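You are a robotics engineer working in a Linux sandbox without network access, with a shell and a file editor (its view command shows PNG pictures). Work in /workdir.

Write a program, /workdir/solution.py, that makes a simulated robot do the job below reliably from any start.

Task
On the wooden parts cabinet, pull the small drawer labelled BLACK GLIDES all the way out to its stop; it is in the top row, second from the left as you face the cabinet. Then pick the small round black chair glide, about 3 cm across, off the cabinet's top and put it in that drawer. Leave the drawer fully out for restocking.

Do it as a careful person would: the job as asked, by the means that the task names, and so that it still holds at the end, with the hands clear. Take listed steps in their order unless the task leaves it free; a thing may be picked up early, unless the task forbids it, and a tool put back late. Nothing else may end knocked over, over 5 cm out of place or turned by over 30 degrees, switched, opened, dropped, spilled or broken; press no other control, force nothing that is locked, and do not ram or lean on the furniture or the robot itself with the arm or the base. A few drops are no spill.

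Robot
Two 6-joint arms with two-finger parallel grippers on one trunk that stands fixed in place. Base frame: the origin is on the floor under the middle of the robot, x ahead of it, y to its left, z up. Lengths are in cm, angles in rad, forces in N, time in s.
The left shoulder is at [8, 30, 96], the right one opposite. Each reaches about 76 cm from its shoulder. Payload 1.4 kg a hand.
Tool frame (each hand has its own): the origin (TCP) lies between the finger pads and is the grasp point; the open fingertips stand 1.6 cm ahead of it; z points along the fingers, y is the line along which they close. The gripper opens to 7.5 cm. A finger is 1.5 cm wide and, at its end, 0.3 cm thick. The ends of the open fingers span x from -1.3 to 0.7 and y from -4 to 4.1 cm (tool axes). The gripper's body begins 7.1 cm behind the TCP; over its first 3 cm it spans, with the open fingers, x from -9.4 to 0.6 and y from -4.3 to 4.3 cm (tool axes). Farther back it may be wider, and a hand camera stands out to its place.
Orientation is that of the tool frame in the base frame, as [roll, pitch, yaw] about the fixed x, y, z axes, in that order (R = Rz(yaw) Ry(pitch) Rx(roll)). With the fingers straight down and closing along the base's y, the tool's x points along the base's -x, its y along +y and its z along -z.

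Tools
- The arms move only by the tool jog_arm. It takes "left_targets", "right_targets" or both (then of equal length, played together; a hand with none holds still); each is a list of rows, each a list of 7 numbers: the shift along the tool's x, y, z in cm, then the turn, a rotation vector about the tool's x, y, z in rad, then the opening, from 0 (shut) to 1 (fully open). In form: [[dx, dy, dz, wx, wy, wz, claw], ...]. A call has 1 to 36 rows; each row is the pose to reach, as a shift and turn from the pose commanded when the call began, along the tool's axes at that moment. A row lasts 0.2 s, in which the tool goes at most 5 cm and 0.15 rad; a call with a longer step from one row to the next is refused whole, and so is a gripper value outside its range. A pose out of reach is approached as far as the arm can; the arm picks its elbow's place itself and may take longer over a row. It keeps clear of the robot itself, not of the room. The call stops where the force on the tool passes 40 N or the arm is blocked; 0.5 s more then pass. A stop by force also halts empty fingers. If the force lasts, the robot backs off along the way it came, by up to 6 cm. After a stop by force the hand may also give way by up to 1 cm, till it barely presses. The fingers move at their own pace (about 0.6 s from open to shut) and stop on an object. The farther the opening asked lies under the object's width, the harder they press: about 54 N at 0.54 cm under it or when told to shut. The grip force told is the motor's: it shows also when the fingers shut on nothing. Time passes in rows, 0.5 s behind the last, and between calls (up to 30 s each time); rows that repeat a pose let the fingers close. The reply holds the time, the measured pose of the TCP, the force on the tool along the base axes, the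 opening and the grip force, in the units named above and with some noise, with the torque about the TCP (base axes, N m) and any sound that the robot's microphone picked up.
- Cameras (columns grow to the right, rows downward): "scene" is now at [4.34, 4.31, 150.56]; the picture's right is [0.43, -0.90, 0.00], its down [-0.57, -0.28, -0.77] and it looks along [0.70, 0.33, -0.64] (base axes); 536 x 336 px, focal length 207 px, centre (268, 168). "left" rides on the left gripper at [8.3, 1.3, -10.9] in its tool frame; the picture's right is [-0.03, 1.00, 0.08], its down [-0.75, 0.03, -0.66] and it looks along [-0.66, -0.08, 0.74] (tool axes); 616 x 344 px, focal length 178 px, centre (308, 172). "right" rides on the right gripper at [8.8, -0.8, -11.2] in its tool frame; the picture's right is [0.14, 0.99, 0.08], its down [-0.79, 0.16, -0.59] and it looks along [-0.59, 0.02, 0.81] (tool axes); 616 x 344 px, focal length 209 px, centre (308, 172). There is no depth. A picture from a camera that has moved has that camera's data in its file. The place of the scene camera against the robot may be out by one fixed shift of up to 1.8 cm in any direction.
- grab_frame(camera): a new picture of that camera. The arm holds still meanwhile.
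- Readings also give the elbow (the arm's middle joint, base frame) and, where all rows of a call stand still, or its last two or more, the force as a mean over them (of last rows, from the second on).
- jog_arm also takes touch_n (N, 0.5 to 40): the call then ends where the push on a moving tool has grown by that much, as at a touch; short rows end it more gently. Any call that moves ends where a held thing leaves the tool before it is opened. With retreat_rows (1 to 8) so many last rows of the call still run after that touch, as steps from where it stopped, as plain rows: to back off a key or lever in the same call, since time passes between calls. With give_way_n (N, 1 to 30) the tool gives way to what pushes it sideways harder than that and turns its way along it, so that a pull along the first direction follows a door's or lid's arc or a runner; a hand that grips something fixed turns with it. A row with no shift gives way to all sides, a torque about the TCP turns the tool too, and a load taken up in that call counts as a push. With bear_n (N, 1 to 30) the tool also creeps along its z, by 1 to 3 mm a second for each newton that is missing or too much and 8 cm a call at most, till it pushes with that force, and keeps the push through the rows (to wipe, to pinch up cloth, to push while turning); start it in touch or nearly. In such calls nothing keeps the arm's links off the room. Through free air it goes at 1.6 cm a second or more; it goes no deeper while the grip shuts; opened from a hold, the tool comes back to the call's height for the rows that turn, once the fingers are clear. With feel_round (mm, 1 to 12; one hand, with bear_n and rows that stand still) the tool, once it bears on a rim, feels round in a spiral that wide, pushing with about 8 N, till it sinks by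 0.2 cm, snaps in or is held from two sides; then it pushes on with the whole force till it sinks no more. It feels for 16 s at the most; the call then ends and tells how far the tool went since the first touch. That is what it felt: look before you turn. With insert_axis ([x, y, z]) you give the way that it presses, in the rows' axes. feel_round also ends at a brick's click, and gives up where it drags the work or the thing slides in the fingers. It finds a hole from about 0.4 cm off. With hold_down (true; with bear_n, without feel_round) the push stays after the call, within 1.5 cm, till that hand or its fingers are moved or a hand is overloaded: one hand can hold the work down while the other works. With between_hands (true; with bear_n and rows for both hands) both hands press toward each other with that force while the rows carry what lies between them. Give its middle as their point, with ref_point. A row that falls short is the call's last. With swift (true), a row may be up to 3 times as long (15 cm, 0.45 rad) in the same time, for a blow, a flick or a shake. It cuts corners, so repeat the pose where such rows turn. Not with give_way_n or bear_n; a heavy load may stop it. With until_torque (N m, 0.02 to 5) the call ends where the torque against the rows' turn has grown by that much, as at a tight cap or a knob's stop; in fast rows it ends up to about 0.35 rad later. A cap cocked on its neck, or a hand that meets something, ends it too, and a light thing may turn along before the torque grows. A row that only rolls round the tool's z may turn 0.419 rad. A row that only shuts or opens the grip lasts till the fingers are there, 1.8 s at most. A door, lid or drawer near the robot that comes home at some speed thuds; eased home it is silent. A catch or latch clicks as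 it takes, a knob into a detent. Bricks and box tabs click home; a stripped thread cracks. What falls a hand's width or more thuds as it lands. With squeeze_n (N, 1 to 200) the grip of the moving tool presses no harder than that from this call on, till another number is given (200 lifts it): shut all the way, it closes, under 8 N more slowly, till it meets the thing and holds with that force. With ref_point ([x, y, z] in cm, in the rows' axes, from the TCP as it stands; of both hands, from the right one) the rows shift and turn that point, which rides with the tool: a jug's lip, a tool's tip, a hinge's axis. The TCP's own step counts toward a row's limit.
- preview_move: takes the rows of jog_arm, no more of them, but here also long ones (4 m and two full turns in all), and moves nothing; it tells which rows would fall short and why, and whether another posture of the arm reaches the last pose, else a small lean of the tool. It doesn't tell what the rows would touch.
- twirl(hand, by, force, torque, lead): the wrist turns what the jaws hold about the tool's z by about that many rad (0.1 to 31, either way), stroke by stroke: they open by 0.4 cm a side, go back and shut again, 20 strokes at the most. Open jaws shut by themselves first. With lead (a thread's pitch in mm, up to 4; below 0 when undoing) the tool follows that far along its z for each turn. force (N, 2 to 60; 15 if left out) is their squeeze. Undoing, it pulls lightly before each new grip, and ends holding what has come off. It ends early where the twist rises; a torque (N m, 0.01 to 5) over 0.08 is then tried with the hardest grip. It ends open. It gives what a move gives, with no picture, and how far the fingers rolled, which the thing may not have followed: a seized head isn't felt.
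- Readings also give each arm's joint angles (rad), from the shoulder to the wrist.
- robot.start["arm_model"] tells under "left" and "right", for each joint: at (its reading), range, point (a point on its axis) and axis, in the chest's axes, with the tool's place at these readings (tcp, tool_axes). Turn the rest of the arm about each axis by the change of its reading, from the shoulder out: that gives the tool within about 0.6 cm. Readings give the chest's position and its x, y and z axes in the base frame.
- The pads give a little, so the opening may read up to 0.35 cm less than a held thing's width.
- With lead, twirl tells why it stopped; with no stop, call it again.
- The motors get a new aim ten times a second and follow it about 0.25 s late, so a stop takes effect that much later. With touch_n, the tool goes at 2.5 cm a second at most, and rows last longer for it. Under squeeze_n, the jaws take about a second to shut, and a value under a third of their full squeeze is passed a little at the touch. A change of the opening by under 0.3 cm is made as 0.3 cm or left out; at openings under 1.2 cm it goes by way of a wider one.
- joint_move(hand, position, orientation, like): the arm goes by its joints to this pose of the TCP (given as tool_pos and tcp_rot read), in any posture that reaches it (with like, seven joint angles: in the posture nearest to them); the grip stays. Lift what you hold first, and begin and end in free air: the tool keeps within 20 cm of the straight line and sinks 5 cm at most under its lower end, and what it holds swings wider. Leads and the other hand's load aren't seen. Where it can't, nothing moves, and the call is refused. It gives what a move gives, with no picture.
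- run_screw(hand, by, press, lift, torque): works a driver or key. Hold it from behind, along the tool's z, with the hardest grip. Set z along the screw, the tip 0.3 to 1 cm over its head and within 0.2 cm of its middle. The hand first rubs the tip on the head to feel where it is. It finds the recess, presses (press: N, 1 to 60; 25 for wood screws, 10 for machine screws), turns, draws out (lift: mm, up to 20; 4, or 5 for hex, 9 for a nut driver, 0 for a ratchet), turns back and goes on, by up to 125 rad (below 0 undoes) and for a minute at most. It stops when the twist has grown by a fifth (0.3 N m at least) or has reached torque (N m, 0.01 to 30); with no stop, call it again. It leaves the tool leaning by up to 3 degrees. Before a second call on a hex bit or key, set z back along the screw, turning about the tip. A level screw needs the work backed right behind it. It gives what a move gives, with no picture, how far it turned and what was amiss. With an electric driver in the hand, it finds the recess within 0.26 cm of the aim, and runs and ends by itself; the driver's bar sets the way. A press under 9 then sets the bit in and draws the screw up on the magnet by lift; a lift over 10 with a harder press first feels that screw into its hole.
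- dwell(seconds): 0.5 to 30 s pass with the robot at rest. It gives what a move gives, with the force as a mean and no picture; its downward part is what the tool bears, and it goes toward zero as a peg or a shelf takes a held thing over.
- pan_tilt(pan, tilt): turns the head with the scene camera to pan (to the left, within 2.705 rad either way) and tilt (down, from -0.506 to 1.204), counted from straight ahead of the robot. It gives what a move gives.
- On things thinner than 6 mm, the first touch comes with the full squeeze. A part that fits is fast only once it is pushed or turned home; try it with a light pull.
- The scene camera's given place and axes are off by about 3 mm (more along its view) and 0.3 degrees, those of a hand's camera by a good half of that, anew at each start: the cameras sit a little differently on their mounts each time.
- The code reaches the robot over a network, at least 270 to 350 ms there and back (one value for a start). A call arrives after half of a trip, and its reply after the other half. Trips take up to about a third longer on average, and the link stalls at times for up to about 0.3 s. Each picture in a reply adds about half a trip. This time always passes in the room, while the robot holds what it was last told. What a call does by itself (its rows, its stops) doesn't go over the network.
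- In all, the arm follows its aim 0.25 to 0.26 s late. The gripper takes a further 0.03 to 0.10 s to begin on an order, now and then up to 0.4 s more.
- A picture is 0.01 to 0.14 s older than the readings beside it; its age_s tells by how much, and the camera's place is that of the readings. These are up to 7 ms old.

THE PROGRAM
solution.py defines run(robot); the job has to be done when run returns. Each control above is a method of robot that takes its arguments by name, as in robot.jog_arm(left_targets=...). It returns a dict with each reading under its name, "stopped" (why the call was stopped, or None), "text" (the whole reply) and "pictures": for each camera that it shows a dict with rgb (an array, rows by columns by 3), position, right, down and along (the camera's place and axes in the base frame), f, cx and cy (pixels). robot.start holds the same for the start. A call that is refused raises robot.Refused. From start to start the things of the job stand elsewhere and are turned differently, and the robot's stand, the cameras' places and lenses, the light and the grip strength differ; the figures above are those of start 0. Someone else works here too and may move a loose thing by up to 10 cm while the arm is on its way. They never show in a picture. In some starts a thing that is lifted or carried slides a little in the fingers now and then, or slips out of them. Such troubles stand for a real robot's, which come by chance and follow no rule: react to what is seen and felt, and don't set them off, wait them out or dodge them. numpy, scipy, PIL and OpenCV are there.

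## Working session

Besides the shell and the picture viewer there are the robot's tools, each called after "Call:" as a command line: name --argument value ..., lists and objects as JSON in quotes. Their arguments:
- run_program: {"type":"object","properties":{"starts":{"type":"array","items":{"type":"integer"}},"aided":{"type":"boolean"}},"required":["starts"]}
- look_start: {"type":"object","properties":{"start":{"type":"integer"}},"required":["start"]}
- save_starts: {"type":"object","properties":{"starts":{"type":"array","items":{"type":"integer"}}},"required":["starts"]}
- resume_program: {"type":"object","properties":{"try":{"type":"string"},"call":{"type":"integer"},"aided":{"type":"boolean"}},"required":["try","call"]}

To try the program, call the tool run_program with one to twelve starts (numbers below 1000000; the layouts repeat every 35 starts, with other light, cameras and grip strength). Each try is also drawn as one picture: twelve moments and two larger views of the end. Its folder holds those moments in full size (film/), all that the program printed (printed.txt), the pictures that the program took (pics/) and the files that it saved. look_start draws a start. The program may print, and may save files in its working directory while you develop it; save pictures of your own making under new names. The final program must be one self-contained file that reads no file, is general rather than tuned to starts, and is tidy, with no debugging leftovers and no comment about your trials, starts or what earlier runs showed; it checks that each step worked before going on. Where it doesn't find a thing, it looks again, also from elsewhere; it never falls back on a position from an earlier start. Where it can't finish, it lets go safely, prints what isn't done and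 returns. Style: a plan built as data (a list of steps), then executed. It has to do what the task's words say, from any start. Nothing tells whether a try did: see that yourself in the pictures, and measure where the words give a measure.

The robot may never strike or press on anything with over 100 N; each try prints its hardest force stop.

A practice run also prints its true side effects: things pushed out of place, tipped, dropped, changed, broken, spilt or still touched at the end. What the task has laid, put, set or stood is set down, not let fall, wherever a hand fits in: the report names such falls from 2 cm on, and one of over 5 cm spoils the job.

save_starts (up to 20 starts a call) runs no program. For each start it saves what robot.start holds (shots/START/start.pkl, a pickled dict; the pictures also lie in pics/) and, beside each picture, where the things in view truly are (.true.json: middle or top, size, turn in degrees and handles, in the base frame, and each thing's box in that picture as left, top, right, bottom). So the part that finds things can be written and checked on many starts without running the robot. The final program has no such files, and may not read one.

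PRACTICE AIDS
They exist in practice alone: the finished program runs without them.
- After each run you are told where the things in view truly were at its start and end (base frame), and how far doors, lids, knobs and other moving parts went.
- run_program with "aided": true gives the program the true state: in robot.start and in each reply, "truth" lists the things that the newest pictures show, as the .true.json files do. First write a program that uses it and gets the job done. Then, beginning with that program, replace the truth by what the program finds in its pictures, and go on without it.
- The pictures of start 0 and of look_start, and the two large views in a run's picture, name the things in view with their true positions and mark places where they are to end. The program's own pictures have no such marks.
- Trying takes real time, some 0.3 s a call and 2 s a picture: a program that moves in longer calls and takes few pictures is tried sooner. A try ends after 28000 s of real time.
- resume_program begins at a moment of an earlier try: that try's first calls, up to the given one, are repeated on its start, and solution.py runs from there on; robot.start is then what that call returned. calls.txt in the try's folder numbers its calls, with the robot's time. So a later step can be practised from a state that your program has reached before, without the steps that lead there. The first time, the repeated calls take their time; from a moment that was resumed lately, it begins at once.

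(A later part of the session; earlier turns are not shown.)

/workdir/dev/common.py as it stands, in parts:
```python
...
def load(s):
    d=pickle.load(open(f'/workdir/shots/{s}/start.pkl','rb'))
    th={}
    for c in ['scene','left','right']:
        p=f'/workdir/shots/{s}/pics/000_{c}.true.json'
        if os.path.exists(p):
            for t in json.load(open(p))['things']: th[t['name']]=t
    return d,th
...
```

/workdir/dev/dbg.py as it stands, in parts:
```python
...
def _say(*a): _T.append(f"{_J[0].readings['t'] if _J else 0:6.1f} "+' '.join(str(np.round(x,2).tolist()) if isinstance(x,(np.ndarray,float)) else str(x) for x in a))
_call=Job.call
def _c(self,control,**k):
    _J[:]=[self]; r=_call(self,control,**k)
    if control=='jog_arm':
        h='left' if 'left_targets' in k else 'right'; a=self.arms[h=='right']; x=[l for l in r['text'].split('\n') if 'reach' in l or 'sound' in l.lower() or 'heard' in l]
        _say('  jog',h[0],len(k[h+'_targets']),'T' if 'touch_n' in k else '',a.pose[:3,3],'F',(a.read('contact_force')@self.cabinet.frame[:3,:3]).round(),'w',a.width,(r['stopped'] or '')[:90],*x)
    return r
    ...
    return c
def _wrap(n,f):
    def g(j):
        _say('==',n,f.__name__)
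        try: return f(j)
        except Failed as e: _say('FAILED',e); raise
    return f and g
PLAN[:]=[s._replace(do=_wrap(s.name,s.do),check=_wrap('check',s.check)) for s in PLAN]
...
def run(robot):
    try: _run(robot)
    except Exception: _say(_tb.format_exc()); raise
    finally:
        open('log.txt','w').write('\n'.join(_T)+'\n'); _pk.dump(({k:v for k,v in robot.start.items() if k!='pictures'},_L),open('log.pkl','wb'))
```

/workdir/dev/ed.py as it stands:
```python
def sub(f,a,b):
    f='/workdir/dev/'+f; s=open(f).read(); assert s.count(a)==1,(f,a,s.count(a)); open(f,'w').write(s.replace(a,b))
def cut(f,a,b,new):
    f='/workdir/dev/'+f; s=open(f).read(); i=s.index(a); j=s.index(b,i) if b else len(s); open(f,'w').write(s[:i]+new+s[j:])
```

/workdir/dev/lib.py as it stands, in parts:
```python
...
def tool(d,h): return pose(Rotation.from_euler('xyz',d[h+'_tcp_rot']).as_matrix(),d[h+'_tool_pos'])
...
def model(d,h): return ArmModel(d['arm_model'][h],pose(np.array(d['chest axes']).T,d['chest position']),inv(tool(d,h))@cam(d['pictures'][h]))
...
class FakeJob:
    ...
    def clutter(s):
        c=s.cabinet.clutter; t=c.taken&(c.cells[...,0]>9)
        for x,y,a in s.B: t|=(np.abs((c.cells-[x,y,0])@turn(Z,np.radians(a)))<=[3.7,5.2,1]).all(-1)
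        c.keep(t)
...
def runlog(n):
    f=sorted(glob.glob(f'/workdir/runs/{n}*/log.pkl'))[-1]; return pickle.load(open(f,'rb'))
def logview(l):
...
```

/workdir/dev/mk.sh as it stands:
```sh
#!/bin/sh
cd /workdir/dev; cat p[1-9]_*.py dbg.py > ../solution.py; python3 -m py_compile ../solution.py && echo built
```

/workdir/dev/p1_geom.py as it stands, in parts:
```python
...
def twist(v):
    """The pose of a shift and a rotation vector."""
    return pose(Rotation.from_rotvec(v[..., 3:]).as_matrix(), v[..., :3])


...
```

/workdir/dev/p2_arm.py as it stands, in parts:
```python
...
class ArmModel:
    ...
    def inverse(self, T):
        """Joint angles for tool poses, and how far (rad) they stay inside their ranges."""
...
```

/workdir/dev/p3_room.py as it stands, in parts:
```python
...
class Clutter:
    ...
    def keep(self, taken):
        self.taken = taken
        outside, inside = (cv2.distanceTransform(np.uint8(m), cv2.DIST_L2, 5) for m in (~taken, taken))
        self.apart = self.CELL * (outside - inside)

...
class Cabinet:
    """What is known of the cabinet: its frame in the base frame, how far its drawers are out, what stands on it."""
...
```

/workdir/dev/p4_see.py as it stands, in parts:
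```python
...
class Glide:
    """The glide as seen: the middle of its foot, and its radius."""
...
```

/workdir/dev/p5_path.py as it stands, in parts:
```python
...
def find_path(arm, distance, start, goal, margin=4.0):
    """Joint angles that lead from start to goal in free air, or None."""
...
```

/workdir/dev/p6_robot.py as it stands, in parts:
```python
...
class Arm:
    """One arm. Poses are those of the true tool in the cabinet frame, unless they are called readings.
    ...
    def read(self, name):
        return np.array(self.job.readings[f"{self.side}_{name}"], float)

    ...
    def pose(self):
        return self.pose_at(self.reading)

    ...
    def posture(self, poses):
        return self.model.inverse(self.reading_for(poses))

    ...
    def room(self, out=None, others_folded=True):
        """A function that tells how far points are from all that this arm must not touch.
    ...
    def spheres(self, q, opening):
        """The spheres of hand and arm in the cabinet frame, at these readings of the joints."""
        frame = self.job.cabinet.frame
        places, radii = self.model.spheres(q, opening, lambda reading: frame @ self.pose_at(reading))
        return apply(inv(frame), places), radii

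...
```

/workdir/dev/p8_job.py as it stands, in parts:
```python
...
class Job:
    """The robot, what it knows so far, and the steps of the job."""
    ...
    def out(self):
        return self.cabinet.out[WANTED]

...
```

Call:
run_program --starts '[0]' --aided true

```text
start 0: the program ran to its end; ended at 150 s after 80 calls; force stops 0; side effects: cab a d1 was not taken as far as it goes; picture: runs/012_start0/film.png
truly, at the start (base frame, cm): black glides drawer middle [74.4, 23.0, 87.4], slid to 0.0 (shut 0.0, open 16.4); felt glide middle [60.8, 37.2, 96.4], turned -119.0 degrees; white glides drawer middle [65.7, 33.9, 87.4], slid to 0.0 (shut 0.0, open 16.4); beech plugs ten drawer middle [65.7, 33.9, 78.9], slid to 0.0 (shut 0.0, open 16.4); beech keys sixty drawer middle [65.7, 33.9, 70.4], slid to 0.0 (shut 0.0, open 16.4); beech shims six drawer middle [65.7, 33.9, 61.9], slid to 0.0 (shut 0.0, open 16.4)
truly, at the end (base frame, cm): black glides drawer middle [74.4, 23.0, 87.4], slid to 0.0 (shut 0.0, open 16.4); felt glide middle [60.8, 37.2, 96.4], turned -119.0 degrees; white glides drawer middle [65.7, 33.9, 87.4], slid to 0.0 (shut 0.0, open 16.4); speaker battery middle [75.2, 22.3, 100.6], turned -45.0 degrees; beech plugs ten drawer middle [65.7, 33.9, 78.9], slid to 0.0 (shut 0.0, open 16.4); beech plugs twelve drawer middle [74.4, 23.0, 78.9], slid to 0.0 (shut 0.0, open 16.4); speaker battery middle [83.3, 12.2, 100.6], turned -48.0 degrees; beech keys sixty drawer middle [65.7, 33.9, 70.4], slid to 0.0 (shut 0.0, open 16.4); brown glides drawer middle [83.2, 12.0, 87.4], slid to 0.0 (shut 0.0, open 16.4); beech keys seventy drawer middle [72.4, 21.3, 70.4], slid to 2.6 (shut 0.0, open 16.4); workshop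 light switch middle [94.2, 19.5, 116.2], turned to 60.0 degrees (shut 0.0, open 60.0); seventy millimetre beech tenon key middle [70.9, 17.1, 68.9], turned 35.0 degrees
truly, parts that move: black glides drawer slides from 0 (shut) to 164 (open) mm: 0 at the start, 0 to 0 on the way, 0 at the end; white glides drawer slides from 0 (shut) to 164 (open) mm: 0 at the start, 0 to 0 on the way, 0 at the end; beech plugs ten drawer slides from 0 (shut) to 164 (open) mm: 0 at the start, 0 to 0 on the way, 0 at the end; beech keys sixty drawer slides from 0 (shut) to 164 (open) mm: 0 at the start, 0 to 0 on the way, 0 at the end; beech shims six drawer slides from 0 (shut) to 164 (open) mm: 0 at the start, 0 to 0 on the way, 0 at the end; beech plugs twelve drawer slides from 0 (shut) to 164 (open) mm: 0 at the start, 0 to 0 on the way, 0 at the end; brown glides drawer slides from 0 (shut) to 164 (open) mm: 0 at the start, 0 to 0 on the way, 0 at the end; workshop light switch turns from 0 (shut) to 60 (open) degrees: 60 at the start, 60 to 60 on the way, 60 at the end
```

```bash
cd /workdir/dev && cat ../runs/012*/log.txt | cut -c1-260 | grep -v "^right\|^chest\|^head"
```

```text
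(0,0,3) h0 [] 1.6s [0.09,0.17,-1.96][1,1,0] dwell [0.09,0.18,-1.98][1,1,-1] hold [0.09,0.18,-1.98][0,0,0] hold [0.09,0.18,-1.98][0,0,0]
(0,0,-3) h0 [] 2.1s [0.12,0.11,-2.64][0,-1,-1] dwell [0.11,0.12,-2.63][2,3,1] hold [0.11,0.12,-2.63][2,3,1] hold [0.11,0.12,-2.63][2,3,1]
(0,0,-3) h0 [] 2.0s [0.07,0.06,-2.48][4,5,3] dwell [0.08,0.05,-2.49][3,5,3] hold [0.08,0.05,-2.49][4,5,3] hold [0.08,0.05,-2.49][4,5,3]
(0,0,3) h0 [] 2.0s [0.04,0.05,-1.78][-2,-6,-4] dwell [0.04,0.05,-1.77][-2,-5,-3] hold [0.04,0.05,-1.77][-1,-4,-4] hold [0.04,0.05,-1.77][-2,-4,-3]
(3,0,0) h0 [] 2.0s [0.01,0.05,-1.66][-6,-8,-7] dwell [0.02,0.05,-1.64][-4,-5,-4] hold [0.02,0.05,-1.64][-4,-4,-4] hold [0.02,0.05,-1.64][-4,-5,-4]
(-3,0,0) h0 [] 2.0s [0.19,0.11,-2.57][4,5,4] dwell [0.19,0.11,-2.58][4,5,5] hold [0.19,0.11,-2.58][5,5,4] hold [0.19,0.11,-2.58][4,6,4]
(0,0,3) h4 [] 2.8s [0.05,0.08,-1.76][0,-2,-1] dwell [0.05,0.08,-1.76][-1,-2,0] hold [0.05,0.08,-1.76][-2,-1,-2] hold [0.05,0.08,-1.76][-2,-1,-2]
(0,0,-3) h4 [] 2.8s [0.11,0.11,-2.51][4,4,4] dwell [0.11,0.11,-2.51][3,6,3] hold [0.11,0.11,-2.51][5,5,3] hold [0.11,0.11,-2.51][3,5,4]
(0,0,-3) h4 [] 2.8s [0.03,0.01,-2.49][3,4,3] dwell [0.03,0.01,-2.49][3,4,3] hold [0.03,0.01,-2.49][3,5,3] hold [0.03,0.01,-2.49][4,5,2]
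(0,0,3) h4 [] 2.8s [-0.02,-0.07,-1.65][-2,-5,-4] dwell [-0.02,-0.07,-1.65][-3,-6,-3] hold [-0.02,-0.07,-1.65][-2,-5,-3] hold [-0.02,-0.07,-1.65][-3,-5,-4]
(3,0,0) h4 [] 2.8s [-0.03,0.11,-1.69][-3,-4,-3] dwell [-0.03,0.11,-1.69][-3,-4,-2] hold [-0.03,0.11,-1.69][-4,-3,-2] hold [-0.03,0.11,-1.69][-4,-4,-3]
(-3,0,0) h4 [] 2.8s [0.15,0.07,-2.59][4,5,2] dwell [0.15,0.07,-2.59][3,5,2] hold [0.15,0.07,-2.59][3,5,3] hold [0.15,0.07,-2.59][4,6,2]
(0,0,3) h0 ['touch_n'] 2.0s [0.0,0.09,-1.8][-1,-2,-1] dwell [0.0,0.09,-1.79][-1,-2,-1] hold [0.0,0.09,-1.79][-1,-3,-2] hold [0.0,0.09,-1.79][-1,-3,-2]
(0,0,-3) h0 ['touch_n'] 2.0s [0.1,0.08,-2.59][4,6,5] dwell [0.1,0.08,-2.61][3,5,3] hold [0.1,0.08,-2.61][3,5,4] hold [0.1,0.08,-2.61][4,5,3]
(0,0,-3) h0 ['touch_n'] 2.0s [0.1,0.15,-2.47][4,7,3] dwell [0.1,0.15,-2.48][4,5,2] hold [0.1,0.15,-2.48][3,6,3] hold [0.1,0.15,-2.48][3,5,3]
(0,0,3) h0 ['touch_n'] 2.1s [0.01,-0.06,-1.85][-5,-9,-7] dwell [-0.02,-0.05,-1.83][-3,-5,-3] hold [-0.02,-0.05,-1.83][-3,-5,-4] hold [-0.02,-0.05,-1.83][-3,-5,-4]
(3,0,0) h0 ['touch_n'] 2.0s [-0.11,0.04,-1.68][-4,-6,-6] dwell [-0.11,0.04,-1.67][-4,-5,-4] hold [-0.11,0.04,-1.67][-4,-4,-3] hold [-0.11,0.04,-1.67][-4,-5,-3]
(-3,0,0) h0 ['touch_n'] 2.1s [0.17,0.13,-2.57][4,6,3] dwell [0.16,0.14,-2.58][3,4,2] hold [0.16,0.14,-2.58][4,5,4] hold [0.16,0.14,-2.58][3,5,3]
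t: 146.1
left_tool_pos: [53.45, 34.17, 105.99]
left_tcp_rot: [-3.128, 0.548, 3.019]
left_contact_force: [7.2, 0.7, 3.1]
left_wrist_torque: [0.0, 0.04, 0.06]
left_width: 4.61
left_grasp_force: 0.2
left_joint angles: [-0.117, 0.572, 0.0, 0.803, 1.236, 1.433, -0.206]
left_elbow: [22.2, 31.88, 118.2]
left joints allow a turn about the tool's z of: [1.92, -2.269]
t: 150.3
left_tool_pos: [53.45, 34.18, 105.98]
left_tcp_rot: [-3.128, 0.546, 3.019]
left_contact_force: [6.0, 0.6, 3.2]
left_mean force: [6.22, -0.03, 3.28]
left_wrist_torque: [0.0, 0.05, 0.04]
left_width: 4.61
left_grasp_force: 0.0
left_joint angles: [-0.117, 0.572, 0.0, 0.803, 1.236, 1.433, -0.206]
left_elbow: [22.2, 31.88, 118.2]
left joints allow a turn about the tool's z of: [1.92, -2.269]
```

```bash
cd /workdir/dev && python3 - <<'E'
from ed import *
sub('dbg.py',"    _J[:]=[self]; r=_call(self,control,**k)\n","    _J[:]=[self]\n    for a in self.arms: _C.setdefault(a.side,a.reading)\n    r=_call(self,control,**k)\n")
sub('dbg.py',"_L=[];","_C={}; _L=[];")
sub('dbg.py',"        _say('  jog'","        _C[h]=_C[h]@twist(np.array(k[h+'_targets'][-1][:6])); F=self.cabinet.frame[:3,:3]\n        _say('  jog'")
sub('dbg.py',"a.pose[:3,3],'F'","a.pose[:3,3],'lag',((a.reading-_C[h])[:3,3]@F).round(1),'F'")
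sub('dbg.py',"'\\n'.join(_T)+'\\n'","'\\n'.join(_T).replace(', ',',').replace('.0,',',').replace('.0]',']')+'\\n'")
E
./mk.sh
```

```text
built
```

Call:
run_program --starts '[3]'

```text
start 3: the program ran to its end; ended at 111 s after 54 calls; force stops 0; side effects: none; picture: runs/013_start3/film.png
truly, at the start (base frame, cm): black glides drawer middle [62.8, -2.7, 87.3], slid to 2.57 (shut 0.0, open 16.4); felt glide middle [60.6, 10.5, 96.3], turned -157.0 degrees; grey glides drawer middle [66.1, -30.7, 87.3], slid to 0.0 (shut 0.0, open 16.4); speaker battery middle [62.4, -21.7, 100.5], turned -89.0 degrees; beech plugs sixteen drawer middle [66.1, -30.7, 78.8], slid to 0.0 (shut 0.0, open 16.4); brown glides drawer middle [65.8, -16.7, 87.3], slid to -0.0 (shut 0.0, open 16.4); beige glides drawer middle [66.5, -44.7, 87.3], slid to 0.0 (shut 0.0, open 16.4); beech plugs fourteen drawer middle [65.8, -16.7, 78.8], slid to 0.0 (shut 0.0, open 16.4); white glides drawer middle [65.1, 11.3, 87.3], slid to 0.0 (shut 0.0, open 16.4); beech keys forty drawer middle [66.5, -44.7, 78.8], slid to 0.0 (shut 0.0, open 16.4); beech knobs twenty-five drawer middle [66.1, -30.7, 70.3], slid to 0.0 (shut 0.0, open 16.4); speaker battery middle [62.1, -8.7, 100.5], turned -86.0 degrees; beech plugs ten drawer middle [65.1, 11.3, 78.8], slid to 0.0 (shut 0.0, open 16.4); battery charger middle [65.8, -50.4, 98.5], turned -89.0 degrees; beech knobs twenty drawer middle [65.8, -16.7, 70.3], slid to 0.0 (shut 0.0, open 16.4); speaker battery middle [58.6, 2.9, 100.5], turned -117.0 degrees
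truly, at the end (base frame, cm): black glides drawer middle [49.0, -3.1, 87.3], slid to 16.4 (shut 0.0, open 16.4); felt glide middle [60.6, 10.5, 96.3], turned -157.0 degrees; cab a top [50.0, -3.0, 85.3], turned -89.0 degrees; speaker battery middle [58.6, 2.9, 100.5], turned -117.0 degrees; speaker battery middle [62.1, -8.7, 100.5], turned -86.0 degrees; beech plugs twelve drawer middle [65.4, -2.7, 78.8], slid to 0.0 (shut 0.0, open 16.4); white glides drawer middle [65.1, 11.3, 87.3], slid to 0.0 (shut 0.0, open 16.4); brown glides drawer middle [65.8, -16.7, 87.3], slid to -0.0 (shut 0.0, open 16.4); beech plugs ten drawer middle [65.1, 11.3, 78.8], slid to 0.0 (shut 0.0, open 16.4); beech keys seventy drawer middle [65.4, -2.7, 70.3], slid to 0.0 (shut 0.0, open 16.4); beech plugs fourteen drawer middle [65.8, -16.7, 78.8], slid to 0.0 (shut 0.0, open 16.4); speaker battery middle [62.4, -21.7, 100.5], turned -89.0 degrees; beech shims nine drawer middle [62.6, -2.7, 61.8], slid to 2.82 (shut 0.0, open 16.4); beech keys sixty drawer middle [65.1, 11.3, 70.3], slid to 0.0 (shut 0.0, open 16.4); beech knobs twenty drawer middle [65.8, -16.7, 70.3], slid to 0.0 (shut 0.0, open 16.4); nine millimetre beech shim middle [63.5, -2.6, 60.3], turned -92.0 degrees
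truly, parts that move: black glides drawer slides from 0 (shut) to 164 (open) mm: 25.7 at the start, 25.6 to 164 on the way, 164 at the end; grey glides drawer slides from 0 (shut) to 164 (open) mm: 0 at the start, 0 to 0 on the way, 0 at the end; beech plugs sixteen drawer slides from 0 (shut) to 164 (open) mm: 0 at the start, 0 to 0 on the way, 0 at the end; brown glides drawer slides from 0 (shut) to 164 (open) mm: -0 at the start, -0 to -0 on the way, -0 at the end; beige glides drawer slides from 0 (shut) to 164 (open) mm: 0 at the start, 0 to 0 on the way, 0 at the end; beech plugs fourteen drawer slides from 0 (shut) to 164 (open) mm: 0 at the start, 0 to 0 on the way, 0 at the end; white glides drawer slides from 0 (shut) to 164 (open) mm: 0 at the start, 0 to 0 on the way, 0 at the end; beech keys forty drawer slides from 0 (shut) to 164 (open) mm: 0 at the start, 0 to 0 on the way, 0 at the end
pull the drawer out to its stop: there is no free way for the left arm
look at the drawer: there is no free way for the left arm
look at the drawer: there is no free way for the left arm
look at the drawer: there is no free way for the left arm
look at the drawer: there is no free way for the left arm
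look at the drawer: there is no free way for the left arm
look at the drawer: there is no free way for the left arm
Not done: look at the drawer; pull the drawer out to its stop; find the glide; pick the glide up; carry the glide to the drawer; set the glide down in it; leave the drawer fully out; take the hands away.
The arms stay where they are: there is no free way for the left arm
```

```bash
cd /workdir/dev && grep -v "LOOK\|CHOOSE" ../runs/013*/log.txt | cut -c7-120
```

```text
 == find the cabinet find_cabinet
 scene 0.96
 scene 0.96
 scene 0.83
 scene 0.96
 scene 0.96
 scene 0.49
 == fold the arms clear_hands
   jog l 17  [-34.41,-34.23,3.2] lag [-0,0.2,0.2] F [3,0,4] w 7.5 
   jog r 24  [25.52,-35.64,3.2] lag [-0,0.3,0.2] F [1,1,1] w 7.5 
 == look over the top map_top
   jog l 36  [-17.1,-6.8,22.29] lag [-0,-0.2,0] F [-6,-4,-6] w 7.5 
   jog l 5  [-12.01,-5.14,23.12] lag [-0.3,-0.1,0.1] F [-3,-1,-1] w 7.5 
 == look at the drawer survey_drawers
   jog l 34  [0.42,-10.5,-5.36] lag [0.3,-0.1,0.5] F [3,2,2] w 7.5 
 == pull the drawer out to its stop pull_drawer
   jog l 3  [0.12,-10.38,-6.25] lag [0.3,-0.1,0.5] F [-0,0,2] w 4.0 
   jog l 8  [-0.65,-7.77,-8.7] lag [-0.1,0.1,0.3] F [-6,-3,4] w 4.0 
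   jog l 4 T [-0.04,-6.12,-8.63] lag [0.1,-0.1,0.4] F [-1,-1,0] w 4.0 
   jog l 2 T [-0.18,-5.88,-9.07] lag [0.1,-0.1,-0] F [1,1,-2] w 4.0 
   jog l 2 T [-0.26,-5.94,-9.14] lag [0.1,-0.2,-0.5] F [4,1,-3] w 4.0 
   jog l 2 T [-0.35,-5.9,-8.9] lag [0,-0.2,-0.8] F [2,1,-2] w 4.0 
   jog l 1 T [-0.27,-5.89,-8.74] lag [0,-0.2,-0.9] F [5,3,-5] w 4.0 
   jog l 6 T [-0.41,-3.42,-7.53] lag [-0.1,-0.2,0.3] F [-2,-2,2] w 4.0 
   jog l 4 T [-0.33,-3.33,-8.79] lag [-0,-0.2,0.3] F [-3,-3,2] w 4.0 
   jog l 3  [-0.42,-3.31,-8.7] lag [-0.1,-0.1,0.4] F [-3,-3,2] w 2.15 
   jog l 4  [-0.21,-6.28,-8.71] lag [0.1,0.8,0.3] F [3,5,-0] w 2.15 
   jog l 2  [-0.23,-6.23,-8.73] lag [-0,0.2,0.3] F [-0,1,1] w 2.15 
   jog l 3  [-0.23,-6.25,-8.83] lag [-0,0.2,0.2] F [-0,-0,-0] w 4.04 
   jog l 6 T [-0.12,-8.96,-9.71] lag [-0,0.1,-0.7] F [2,3,-2] w 4.04 
   jog l 9  [-0.08,-10.89,-8.16] lag [-0.1,0.1,-0.4] F [4,3,-3] w 4.04 
   jog l 6 T [0.14,-8.97,-8] lag [-0,-0.3,0.2] F [-1,-2,0] w 4.04 
   jog l 3 T [0.04,-8.51,-8.37] lag [-0,-0.2,0.4] F [-4,-3,4] w 4.04 
   jog l 1 T [0,-8.5,-8.83] lag [-0,-0.1,0.2] F [-2,-2,2] w 4.04 
   jog l 1 T [0.1,-8.48,-8.64] lag [0,-0,0.2] F [2,1,-1] w 4.04 
   jog l 6 T [0.01,-6.22,-8.65] lag [-0,-0.2,0.4] F [-3,-2,2] w 4.04 
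   jog l 1 T [0.07,-6.1,-8.86] lag [-0,-0.2,0.3] F [-3,-3,2] w 4.04 
   jog l 3  [-0.09,-6.11,-8.97] lag [-0.2,-0.2,0.2] F [-2,-2,3] w 2.13 
   jog l 7  [0.17,-11.52,-9.02] lag [0.1,0.5,0.1] F [4,6,-0] w 2.13 
   jog l 2  [0.13,-11.47,-9.05] lag [-0,0.1,0.2] F [-0,0,-0] w 2.13 
   jog l 3  [0.14,-11.51,-9.05] lag [-0,0.1,0.2] F [-2,-1,1] w 4.04 
   jog l 6 T [0.1,-14.26,-9.67] lag [-0,0,-0.6] F [2,2,-4] w 4.04 
   jog l 9  [-1,-15.92,-7.91] lag [-0.1,0,-0.3] F [-1,0,-1] w 4.04 
   jog l 6 T [-0.65,-13.88,-7.52] lag [-0.1,-0.2,0.4] F [-2,-2,2] w 4.04 
   jog l 3 T [-0.67,-13.69,-8.48] lag [-0,-0.2,0.3] F [-2,-2,2] w 4.04 
   jog l 6 T [-0.39,-11.17,-8.26] lag [-0,-0.2,0.5] F [-3,-2,2] w 4.04 
   jog l 1 T [-0.45,-11.21,-8.71] lag [-0,-0.2,0.4] F [-2,-1,2] w 4.04 
   jog l 3  [-0.61,-11.14,-8.54] lag [-0.2,-0.2,0.5] F [-2,-2,2] w 2.11 
   jog l 5  [-0.44,-15.15,-8.6] lag [-0,0.7,0.5] F [3,4,-1] w 2.11 
   jog l 3  [-0.43,-15.85,-8.63] lag [-0,0.8,0.4] F [2,4,0] w 2.11 
   jog l 3  [-0.44,-16.64,-8.63] lag [-0,0.8,0.4] F [2,4,-0] w 2.11 
   jog l 3  [-0.43,-17.43,-8.64] lag [-0,0.8,0.4] F [2,6,-1] w 2.11 
   jog l 3  [-0.35,-17.52,-8.66] lag [0.1,1.5,0.4] F [4,11,0] w 2.11 
   jog l 2  [-0.44,-17.39,-8.67] lag [-0.1,0.5,0.3] F [-0,3,1] w 2.11 
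   jog l 3  [-0.22,-17.8,-8.91] lag [0.1,0.1,0.1] F [0,1,-1] w 4.02 
   jog l 6 T [-0.56,-20.43,-9.33] lag [-0,0.1,-0.4] F [3,1,-3] w 4.02 
 == check drawer_is_out
 FAILED there is no free way for the left arm
 == look at the drawer survey_drawers
 FAILED there is no free way for the left arm
 == look at the drawer survey_drawers
 FAILED there is no free way for the left arm
 == look at the drawer survey_drawers
 FAILED there is no free way for the left arm
 == look at the drawer survey_drawers
 FAILED there is no free way for the left arm
 == look at the drawer survey_drawers
 FAILED there is no free way for the left arm
 == look at the drawer survey_drawers
 FAILED there is no free way for the left arm
```

```bash
cd /workdir/dev && grep "CHOOSE" ../runs/013*/log.txt | cut -c7-220 | head -7; python3 - <<'E'
from ed import *
sub('dbg.py',"        except Failed as e: _say('FAILED',e); raise","        except Failed as e:\n            _say('FAILED',len(_S),e); _S.append(_state(j)); raise")
sub('dbg.py',"def _wrap(n,f):","""_S=[]; _M=[]
def _state(j):
    c=j.cabinet
    return c and dict(readings={k:v for k,v in j.readings.items() if k!='pictures'},frame=c.frame,out=c.out.copy(),seen=c.seen.copy(),taken=c.clutter.taken,arms=[(a.error,a.seen_at,a.rest,a.opening) for a in j.arms],glide=j.glide and (j.glide.place,j.glide.radius),grip=j.grip,hold=j.hold,goal=_G[-1:])
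_G=[]; _tr=Arm.travel
def _t(self,goal): _G.append((self.side,goal)); return _tr(self,goal)
Arm.travel=_t
def _wrap(n,f):""")
sub('dbg.py',"F=self.cabinet.frame[:3,:3]\n","F=self.cabinet.frame[:3,:3]; _M.append((h,_C[h],a.reading,a.joints,a.width,r['stopped'],a.read('contact_force'),a.read('wrist_torque')))\n")
sub('dbg.py',"open('log.pkl','wb'))","open('log.pkl','wb')); _pk.dump((dict(robot.start),_S,_M),open('state.pkl','wb'))")
E
cat >> lib.py <<'E'
def runstate(n):
    return pickle.load(open(sorted(glob.glob(f'/workdir/runs/{n}*/state.pkl'))[0],'rb'))
def jobat(n,k=0):
    st,S,M=runstate(n); s=S[k]
    class R: start=st
    j=Job(R); j.readings.update(s['readings']); c=j.cabinet=Cabinet(s['frame']); c.out,c.seen=s['out'],s['seen']; c.clutter.keep(s['taken'])
    for a,v in zip(j.arms,s['arms']): a.error,a.seen_at,a.rest,a.opening=v
    j.glide=s['glide'] and Glide(*s['glide']); j.grip,j.hold,j.goal=s['grip'],s['hold'],s['goal']
    return j
E
sed -i "s/log.pkl'))\[-1\]/log.pkl'))[0]/" lib.py; ./mk.sh
```

```text
 CHOOSE bring its camera there [('l',1,-0.58),('r',1,-0.72)] -> l [-11.8,-5.2,23.1] z[-0.12,0.76,-0.64] y[0.7,0.52,0.49]
 CHOOSE bring its camera there [('l',1,-0.22),('r',1,-0.15)] -> l [0.1,-10.6,-5.7] z[-0.02,0.97,-0.25] y[-1,-0.04,-0.05]
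 CHOOSE nd can get at the knob [('l',0.97,0.31),('r',0.95,0.27),('l',1.38,0.32),('r',1.38,0.31)] -> l [-0.3,-0.7,-8.8] z[-0.03,1,-0.04] y[-0.83,-0,0.55]
 CHOOSE nd can get at the knob [('l',0.98,0.3),('r',0.97,0.29),('l',1.37,0.31),('r',1.38,0.3)] -> l [0.1,-0.7,-8.8] z[0.01,1,-0.08] y[-0.99,-0,-0.11]
 CHOOSE nd can get at the knob [('l',0.97,0.3),('r',0.95,0.27)] -> l [-0.4,-0.7,-8.5] z[0.12,0.99,-0.09] y[-0.7,0.15,0.7]
 CHOOSE bring its camera there [('l',1,-0.63),('r',1,-0.47)] -> r [0.8,-18.1,3.5] z[-0.17,0.43,-0.89] y[-0.97,0.09,0.22]
 CHOOSE bring its camera there [('l',1,-0.64),('r',1,-0.48)] -> r [0.4,-18.8,4.2] z[-0.12,0.41,-0.9] y[-0.97,0.15,0.2]
built
```

Call:
run_program --starts '[3]'

```text
start 3: the program ran to its end; ended at 99 s after 46 calls; force stops 0; side effects: none; picture: runs/014_start3/film.png
truly, at the start (base frame, cm): black glides drawer middle [62.8, -2.7, 87.3], slid to 2.57 (shut 0.0, open 16.4); felt glide middle [60.6, 10.5, 96.3], turned -157.0 degrees; grey glides drawer middle [66.1, -30.7, 87.3], slid to 0.0 (shut 0.0, open 16.4); speaker battery middle [62.4, -21.7, 100.5], turned -89.0 degrees; beech plugs sixteen drawer middle [66.1, -30.7, 78.8], slid to 0.0 (shut 0.0, open 16.4); brown glides drawer middle [65.8, -16.7, 87.3], slid to -0.0 (shut 0.0, open 16.4); beige glides drawer middle [66.5, -44.7, 87.3], slid to 0.0 (shut 0.0, open 16.4); beech plugs fourteen drawer middle [65.8, -16.7, 78.8], slid to 0.0 (shut 0.0, open 16.4); white glides drawer middle [65.1, 11.3, 87.3], slid to 0.0 (shut 0.0, open 16.4); beech keys forty drawer middle [66.5, -44.7, 78.8], slid to 0.0 (shut 0.0, open 16.4); beech knobs twenty-five drawer middle [66.1, -30.7, 70.3], slid to 0.0 (shut 0.0, open 16.4); speaker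 battery middle [62.1, -8.7, 100.5], turned -86.0 degrees; beech plugs ten drawer middle [65.1, 11.3, 78.8], slid to 0.0 (shut 0.0, open 16.4); battery charger middle [65.8, -50.4, 98.5], turned -89.0 degrees; beech knobs twenty drawer middle [65.8, -16.7, 70.3], slid to 0.0 (shut 0.0, open 16.4); speaker battery middle [58.6, 2.9, 100.5], turned -117.0 degrees
truly, at the end (base frame, cm): black glides drawer middle [49.0, -3.1, 87.3], slid to 16.4 (shut 0.0, open 16.4); felt glide middle [60.6, 10.5, 96.3], turned -157.0 degrees; cab a top [50.0, -3.0, 85.3], turned -89.0 degrees; speaker battery middle [58.6, 2.9, 100.5], turned -117.0 degrees; speaker battery middle [62.1, -8.7, 100.5], turned -86.0 degrees; beech plugs twelve drawer middle [65.4, -2.7, 78.8], slid to 0.0 (shut 0.0, open 16.4); white glides drawer middle [65.1, 11.3, 87.3], slid to 0.0 (shut 0.0, open 16.4); brown glides drawer middle [65.8, -16.7, 87.3], slid to -0.0 (shut 0.0, open 16.4); beech plugs ten drawer middle [65.1, 11.3, 78.8], slid to 0.0 (shut 0.0, open 16.4); beech keys seventy drawer middle [65.4, -2.7, 70.3], slid to 0.0 (shut 0.0, open 16.4); beech plugs fourteen drawer middle [65.8, -16.7, 78.8], slid to 0.0 (shut 0.0, open 16.4); speaker battery middle [62.4, -21.7, 100.5], turned -89.0 degrees; beech shims nine drawer middle [62.6, -2.7, 61.8], slid to 2.82 (shut 0.0, open 16.4); beech keys sixty drawer middle [65.1, 11.3, 70.3], slid to 0.0 (shut 0.0, open 16.4); beech knobs twenty drawer middle [65.8, -16.7, 70.3], slid to 0.0 (shut 0.0, open 16.4); nine millimetre beech shim middle [63.5, -2.6, 60.3], turned -92.0 degrees
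truly, parts that move: black glides drawer slides from 0 (shut) to 164 (open) mm: 25.7 at the start, 25.5 to 164 on the way, 164 at the end; grey glides drawer slides from 0 (shut) to 164 (open) mm: 0 at the start, 0 to 0 on the way, 0 at the end; beech plugs sixteen drawer slides from 0 (shut) to 164 (open) mm: 0 at the start, 0 to 0 on the way, 0 at the end; brown glides drawer slides from 0 (shut) to 164 (open) mm: -0 at the start, -0 to -0 on the way, -0 at the end; beige glides drawer slides from 0 (shut) to 164 (open) mm: 0 at the start, 0 to 0 on the way, 0 at the end; beech plugs fourteen drawer slides from 0 (shut) to 164 (open) mm: 0 at the start, 0 to 0 on the way, 0 at the end; white glides drawer slides from 0 (shut) to 164 (open) mm: 0 at the start, 0 to 0 on the way, 0 at the end; beech keys forty drawer slides from 0 (shut) to 164 (open) mm: 0 at the start, 0 to 0 on the way, 0 at the end
pull the drawer out to its stop: there is no free way for the left arm
look at the drawer: there is no free way for the left arm
look at the drawer: there is no free way for the left arm
look at the drawer: there is no free way for the left arm
look at the drawer: there is no free way for the left arm
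look at the drawer: there is no free way for the left arm
look at the drawer: there is no free way for the left arm
Not done: look at the drawer; pull the drawer out to its stop; find the glide; pick the glide up; carry the glide to the drawer; set the glide down in it; leave the drawer fully out; take the hands away.
The arms stay where they are: there is no free way for the left arm
```

```bash
cd /workdir/dev && cat > t23.py <<'E'
from lib import *
np.set_printoptions(linewidth=200,precision=2,suppress=True)
j=jobat(sys.argv[1],int(sys.argv[2]) if len(sys.argv)>2 else 0); side,goal=j.goal[0]; a=j.arms[side=='right']; room=a.room(others_folded=False)
print(a.model.low,a.model.high)
for q in (a.joints,a.posture(goal)[0]):
    P,r=a.spheres(q,a.width); g=room(P)-r; k=np.argsort(g)[:5]; print(q,len(r),[(int(i),round(float(g[i]),1),P[i].round().tolist()) for i in k])
t=time.time(); p=find_path(a,room,a.joints,a.posture(goal)[0]); print(p and len(p),time.time()-t)
E
python3 t23.py 014; cat > t24.py <<'E'
from lib import *
np.set_printoptions(linewidth=200,precision=2,suppress=True)
st,S,M=runstate(sys.argv[1]); h=sys.argv[2]; m=model(st,h); prev=m.inverse(tool(st,h))[0]
for side,c,r,q,w,stop,F,Tq in M:
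    if side!=h: continue
    qc,qr=m.inverse(c)[0],m.inverse(r)[0]
    print(np.clip(1000*(qr-prev),-99,99).round().astype(int),(1000*(qr-qc)).round().astype(int),(r-c)[:3,3].round(1)); prev=qr
E
python3 t24.py 014 left
```

```text
[-2.58 -1.54  0.39 -1.54  0.03 -2.06] [3.02 2.06 3.05 1.54 3.11 2.06]
[ 1.29  0.68  2.33 -1.31  2.74 -0.41] 127 [(103, 1.1, [-1.0, -37.0, -4.0]), (102, 1.1, [-0.0, -35.0, -4.0]), (28, 1.3, [-2.0, -18.0, -7.0]), (8, 1.3, [-2.0, -18.0, -7.0]), (112, 1.6, [-8.0, -38.0, -3.0])]
[0.9  0.38 1.31 1.1  1.84 0.96] 127 [(8, 6.0, [-3.0, -18.0, 2.0]), (28, 6.0, [-3.0, -18.0, 2.0]), (68, 6.2, [1.0, -17.0, 3.0]), (48, 6.2, [1.0, -17.0, 3.0]), (7, 6.3, [-3.0, -19.0, 2.0])]
None 5.038800239562988
[  8 -99  99  99  -1  13] [ 9  4 -7 -4  6  8] [ 0.2 -0.   0.2]
[ 99  99 -99 -27  99 -99] [  0 -11  11  -1  -5   7] [-0.2  0.1 -0. ]
[ 78  99 -99   3  79 -99] [ -3 -13  18  -7  -5   4] [-0.1  0.2 -0. ]
[ 99  99  99 -99  99  99] [  5 -10  -8   8  -6 -11] [-0.1 -0.4  0.6]
[0 1 0 1 7 7] [ 5 -9 -8  9  1 -5] [-0.1 -0.3  0.5]
[ -3  99 -55 -99  65 -99] [  2 -13  10   4  -9   3] [-0.1 -0.1  0.3]
[-37  20 -63  38 -26  -2] [  3 -11   6   0   3   9] [-0.1 -0.   0.3]
[-47  33 -69  22 -54 -16] [  5 -10   5 -10  10   7] [-0.2 -0.1  0.5]
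[-1 -2  1  3  1 -2] [  5 -12   6  -7  11   4] [-0.2 -0.   0.5]
[ 54 -36  92 -63  34   7] [-15   2 -13 -19 -28   1] [ 0.8 -0.2  0.5]
[-3  1  1 -4 -4 -2] [ -4  -4  -1 -17  -6   2] [ 0.2 -0.1  0.5]
[ 1  0 -1  8  1 -1] [ -3  -4  -1 -10  -5   1] [ 0.2 -0.1  0.4]
[ 52 -16  66  -5  48   4] [-3 14 -8 13 -2 -1] [ 0.1  0.1 -0.6]
[ 20 -99  99  23  11  99] [-2 16 -3 -4 -3 -7] [ 0.1  0.1 -0.6]
[-43   1 -53  52 -40  10] [  4   3   5 -18  11  -8] [-0.2  0.1  0. ]
[ -7   0 -10  27 -19   6] [  3 -10   4  -5   5  -1] [-0.1 -0.   0.4]
[  1  13   1 -12   2  -5] [  4 -10   4  -5   1   1] [-0.1 -0.1  0.4]
[-56  37 -59   6 -42 -12] [  4 -14  10  -7   5   5] [-0.2  0.   0.5]
[-2 -2 -2 13 -6  3] [  2 -16   8   6  -1   8] [-0.1 -0.   0.4]
[ 99 -58  99 -41  99  39] [-11   3 -19   4 -17   3] [ 0.6 -0.3  0.3]
[-2  1  2 -6 -4 -4] [ -2  -6   1 -11  -5  -1] [ 0.1 -0.1  0.4]
[ 0  0  1 -4 -1 -6] [ -3  -6   2 -15  -6  -7] [ 0.1 -0.1  0.4]
[ 64 -18  50  19  59  23] [-2 13 -3  2 -3 -4] [ 0.   0.1 -0.5]
[ 42  -2  79 -99 -66 -99] [-2 12 -4  5  4  2] [ 0.1  0.1 -0.4]
[-38  14 -39  -7 -52  -6] [  6 -11  13 -11   8   7] [-0.3  0.1  0.3]
[ -8  25 -22  11  -4 -13] [  5  -8   8 -14   8   1] [-0.2  0.   0.4]
[-60  31 -61  31 -59  -4] [  3 -12   8  -3   2   5] [-0.2 -0.   0.4]
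[-1  2  0 -8  9 -7] [  2 -10   7 -11  11  -3] [-0.1  0.2  0.4]
[ 99 -28  79 -50  91  11] [-18   4  -9 -25 -17 -13] [ 0.7 -0.   0.4]
[17 -4  7  1 19  5] [-21   7 -15 -21 -18 -13] [ 0.9 -0.1  0.4]
[22 -6 15 -3 22  6] [-19   7 -12 -23 -17 -12] [ 0.8 -0.1  0.3]
[18 -8 13  0 16  6] [-22   4 -10 -22 -22 -12] [ 0.9 -0.   0.3]
[ 3  0 -3  4  4  2] [-41  10 -23 -19 -39 -16] [ 1.6 -0.1  0.3]
[-4  2  2 -6 -4 -4] [-15  -2  -2 -14 -15  -8] [0.6 0.1 0.3]
[-2  0  2 -5 -2 -3] [-17  -2  -1 -20 -17 -11] [0.6 0.1 0.3]
[ 72 -13  49   7  70  14] [-1  8 -1 10 -3 -2] [-0.   0.1 -0.4]
```

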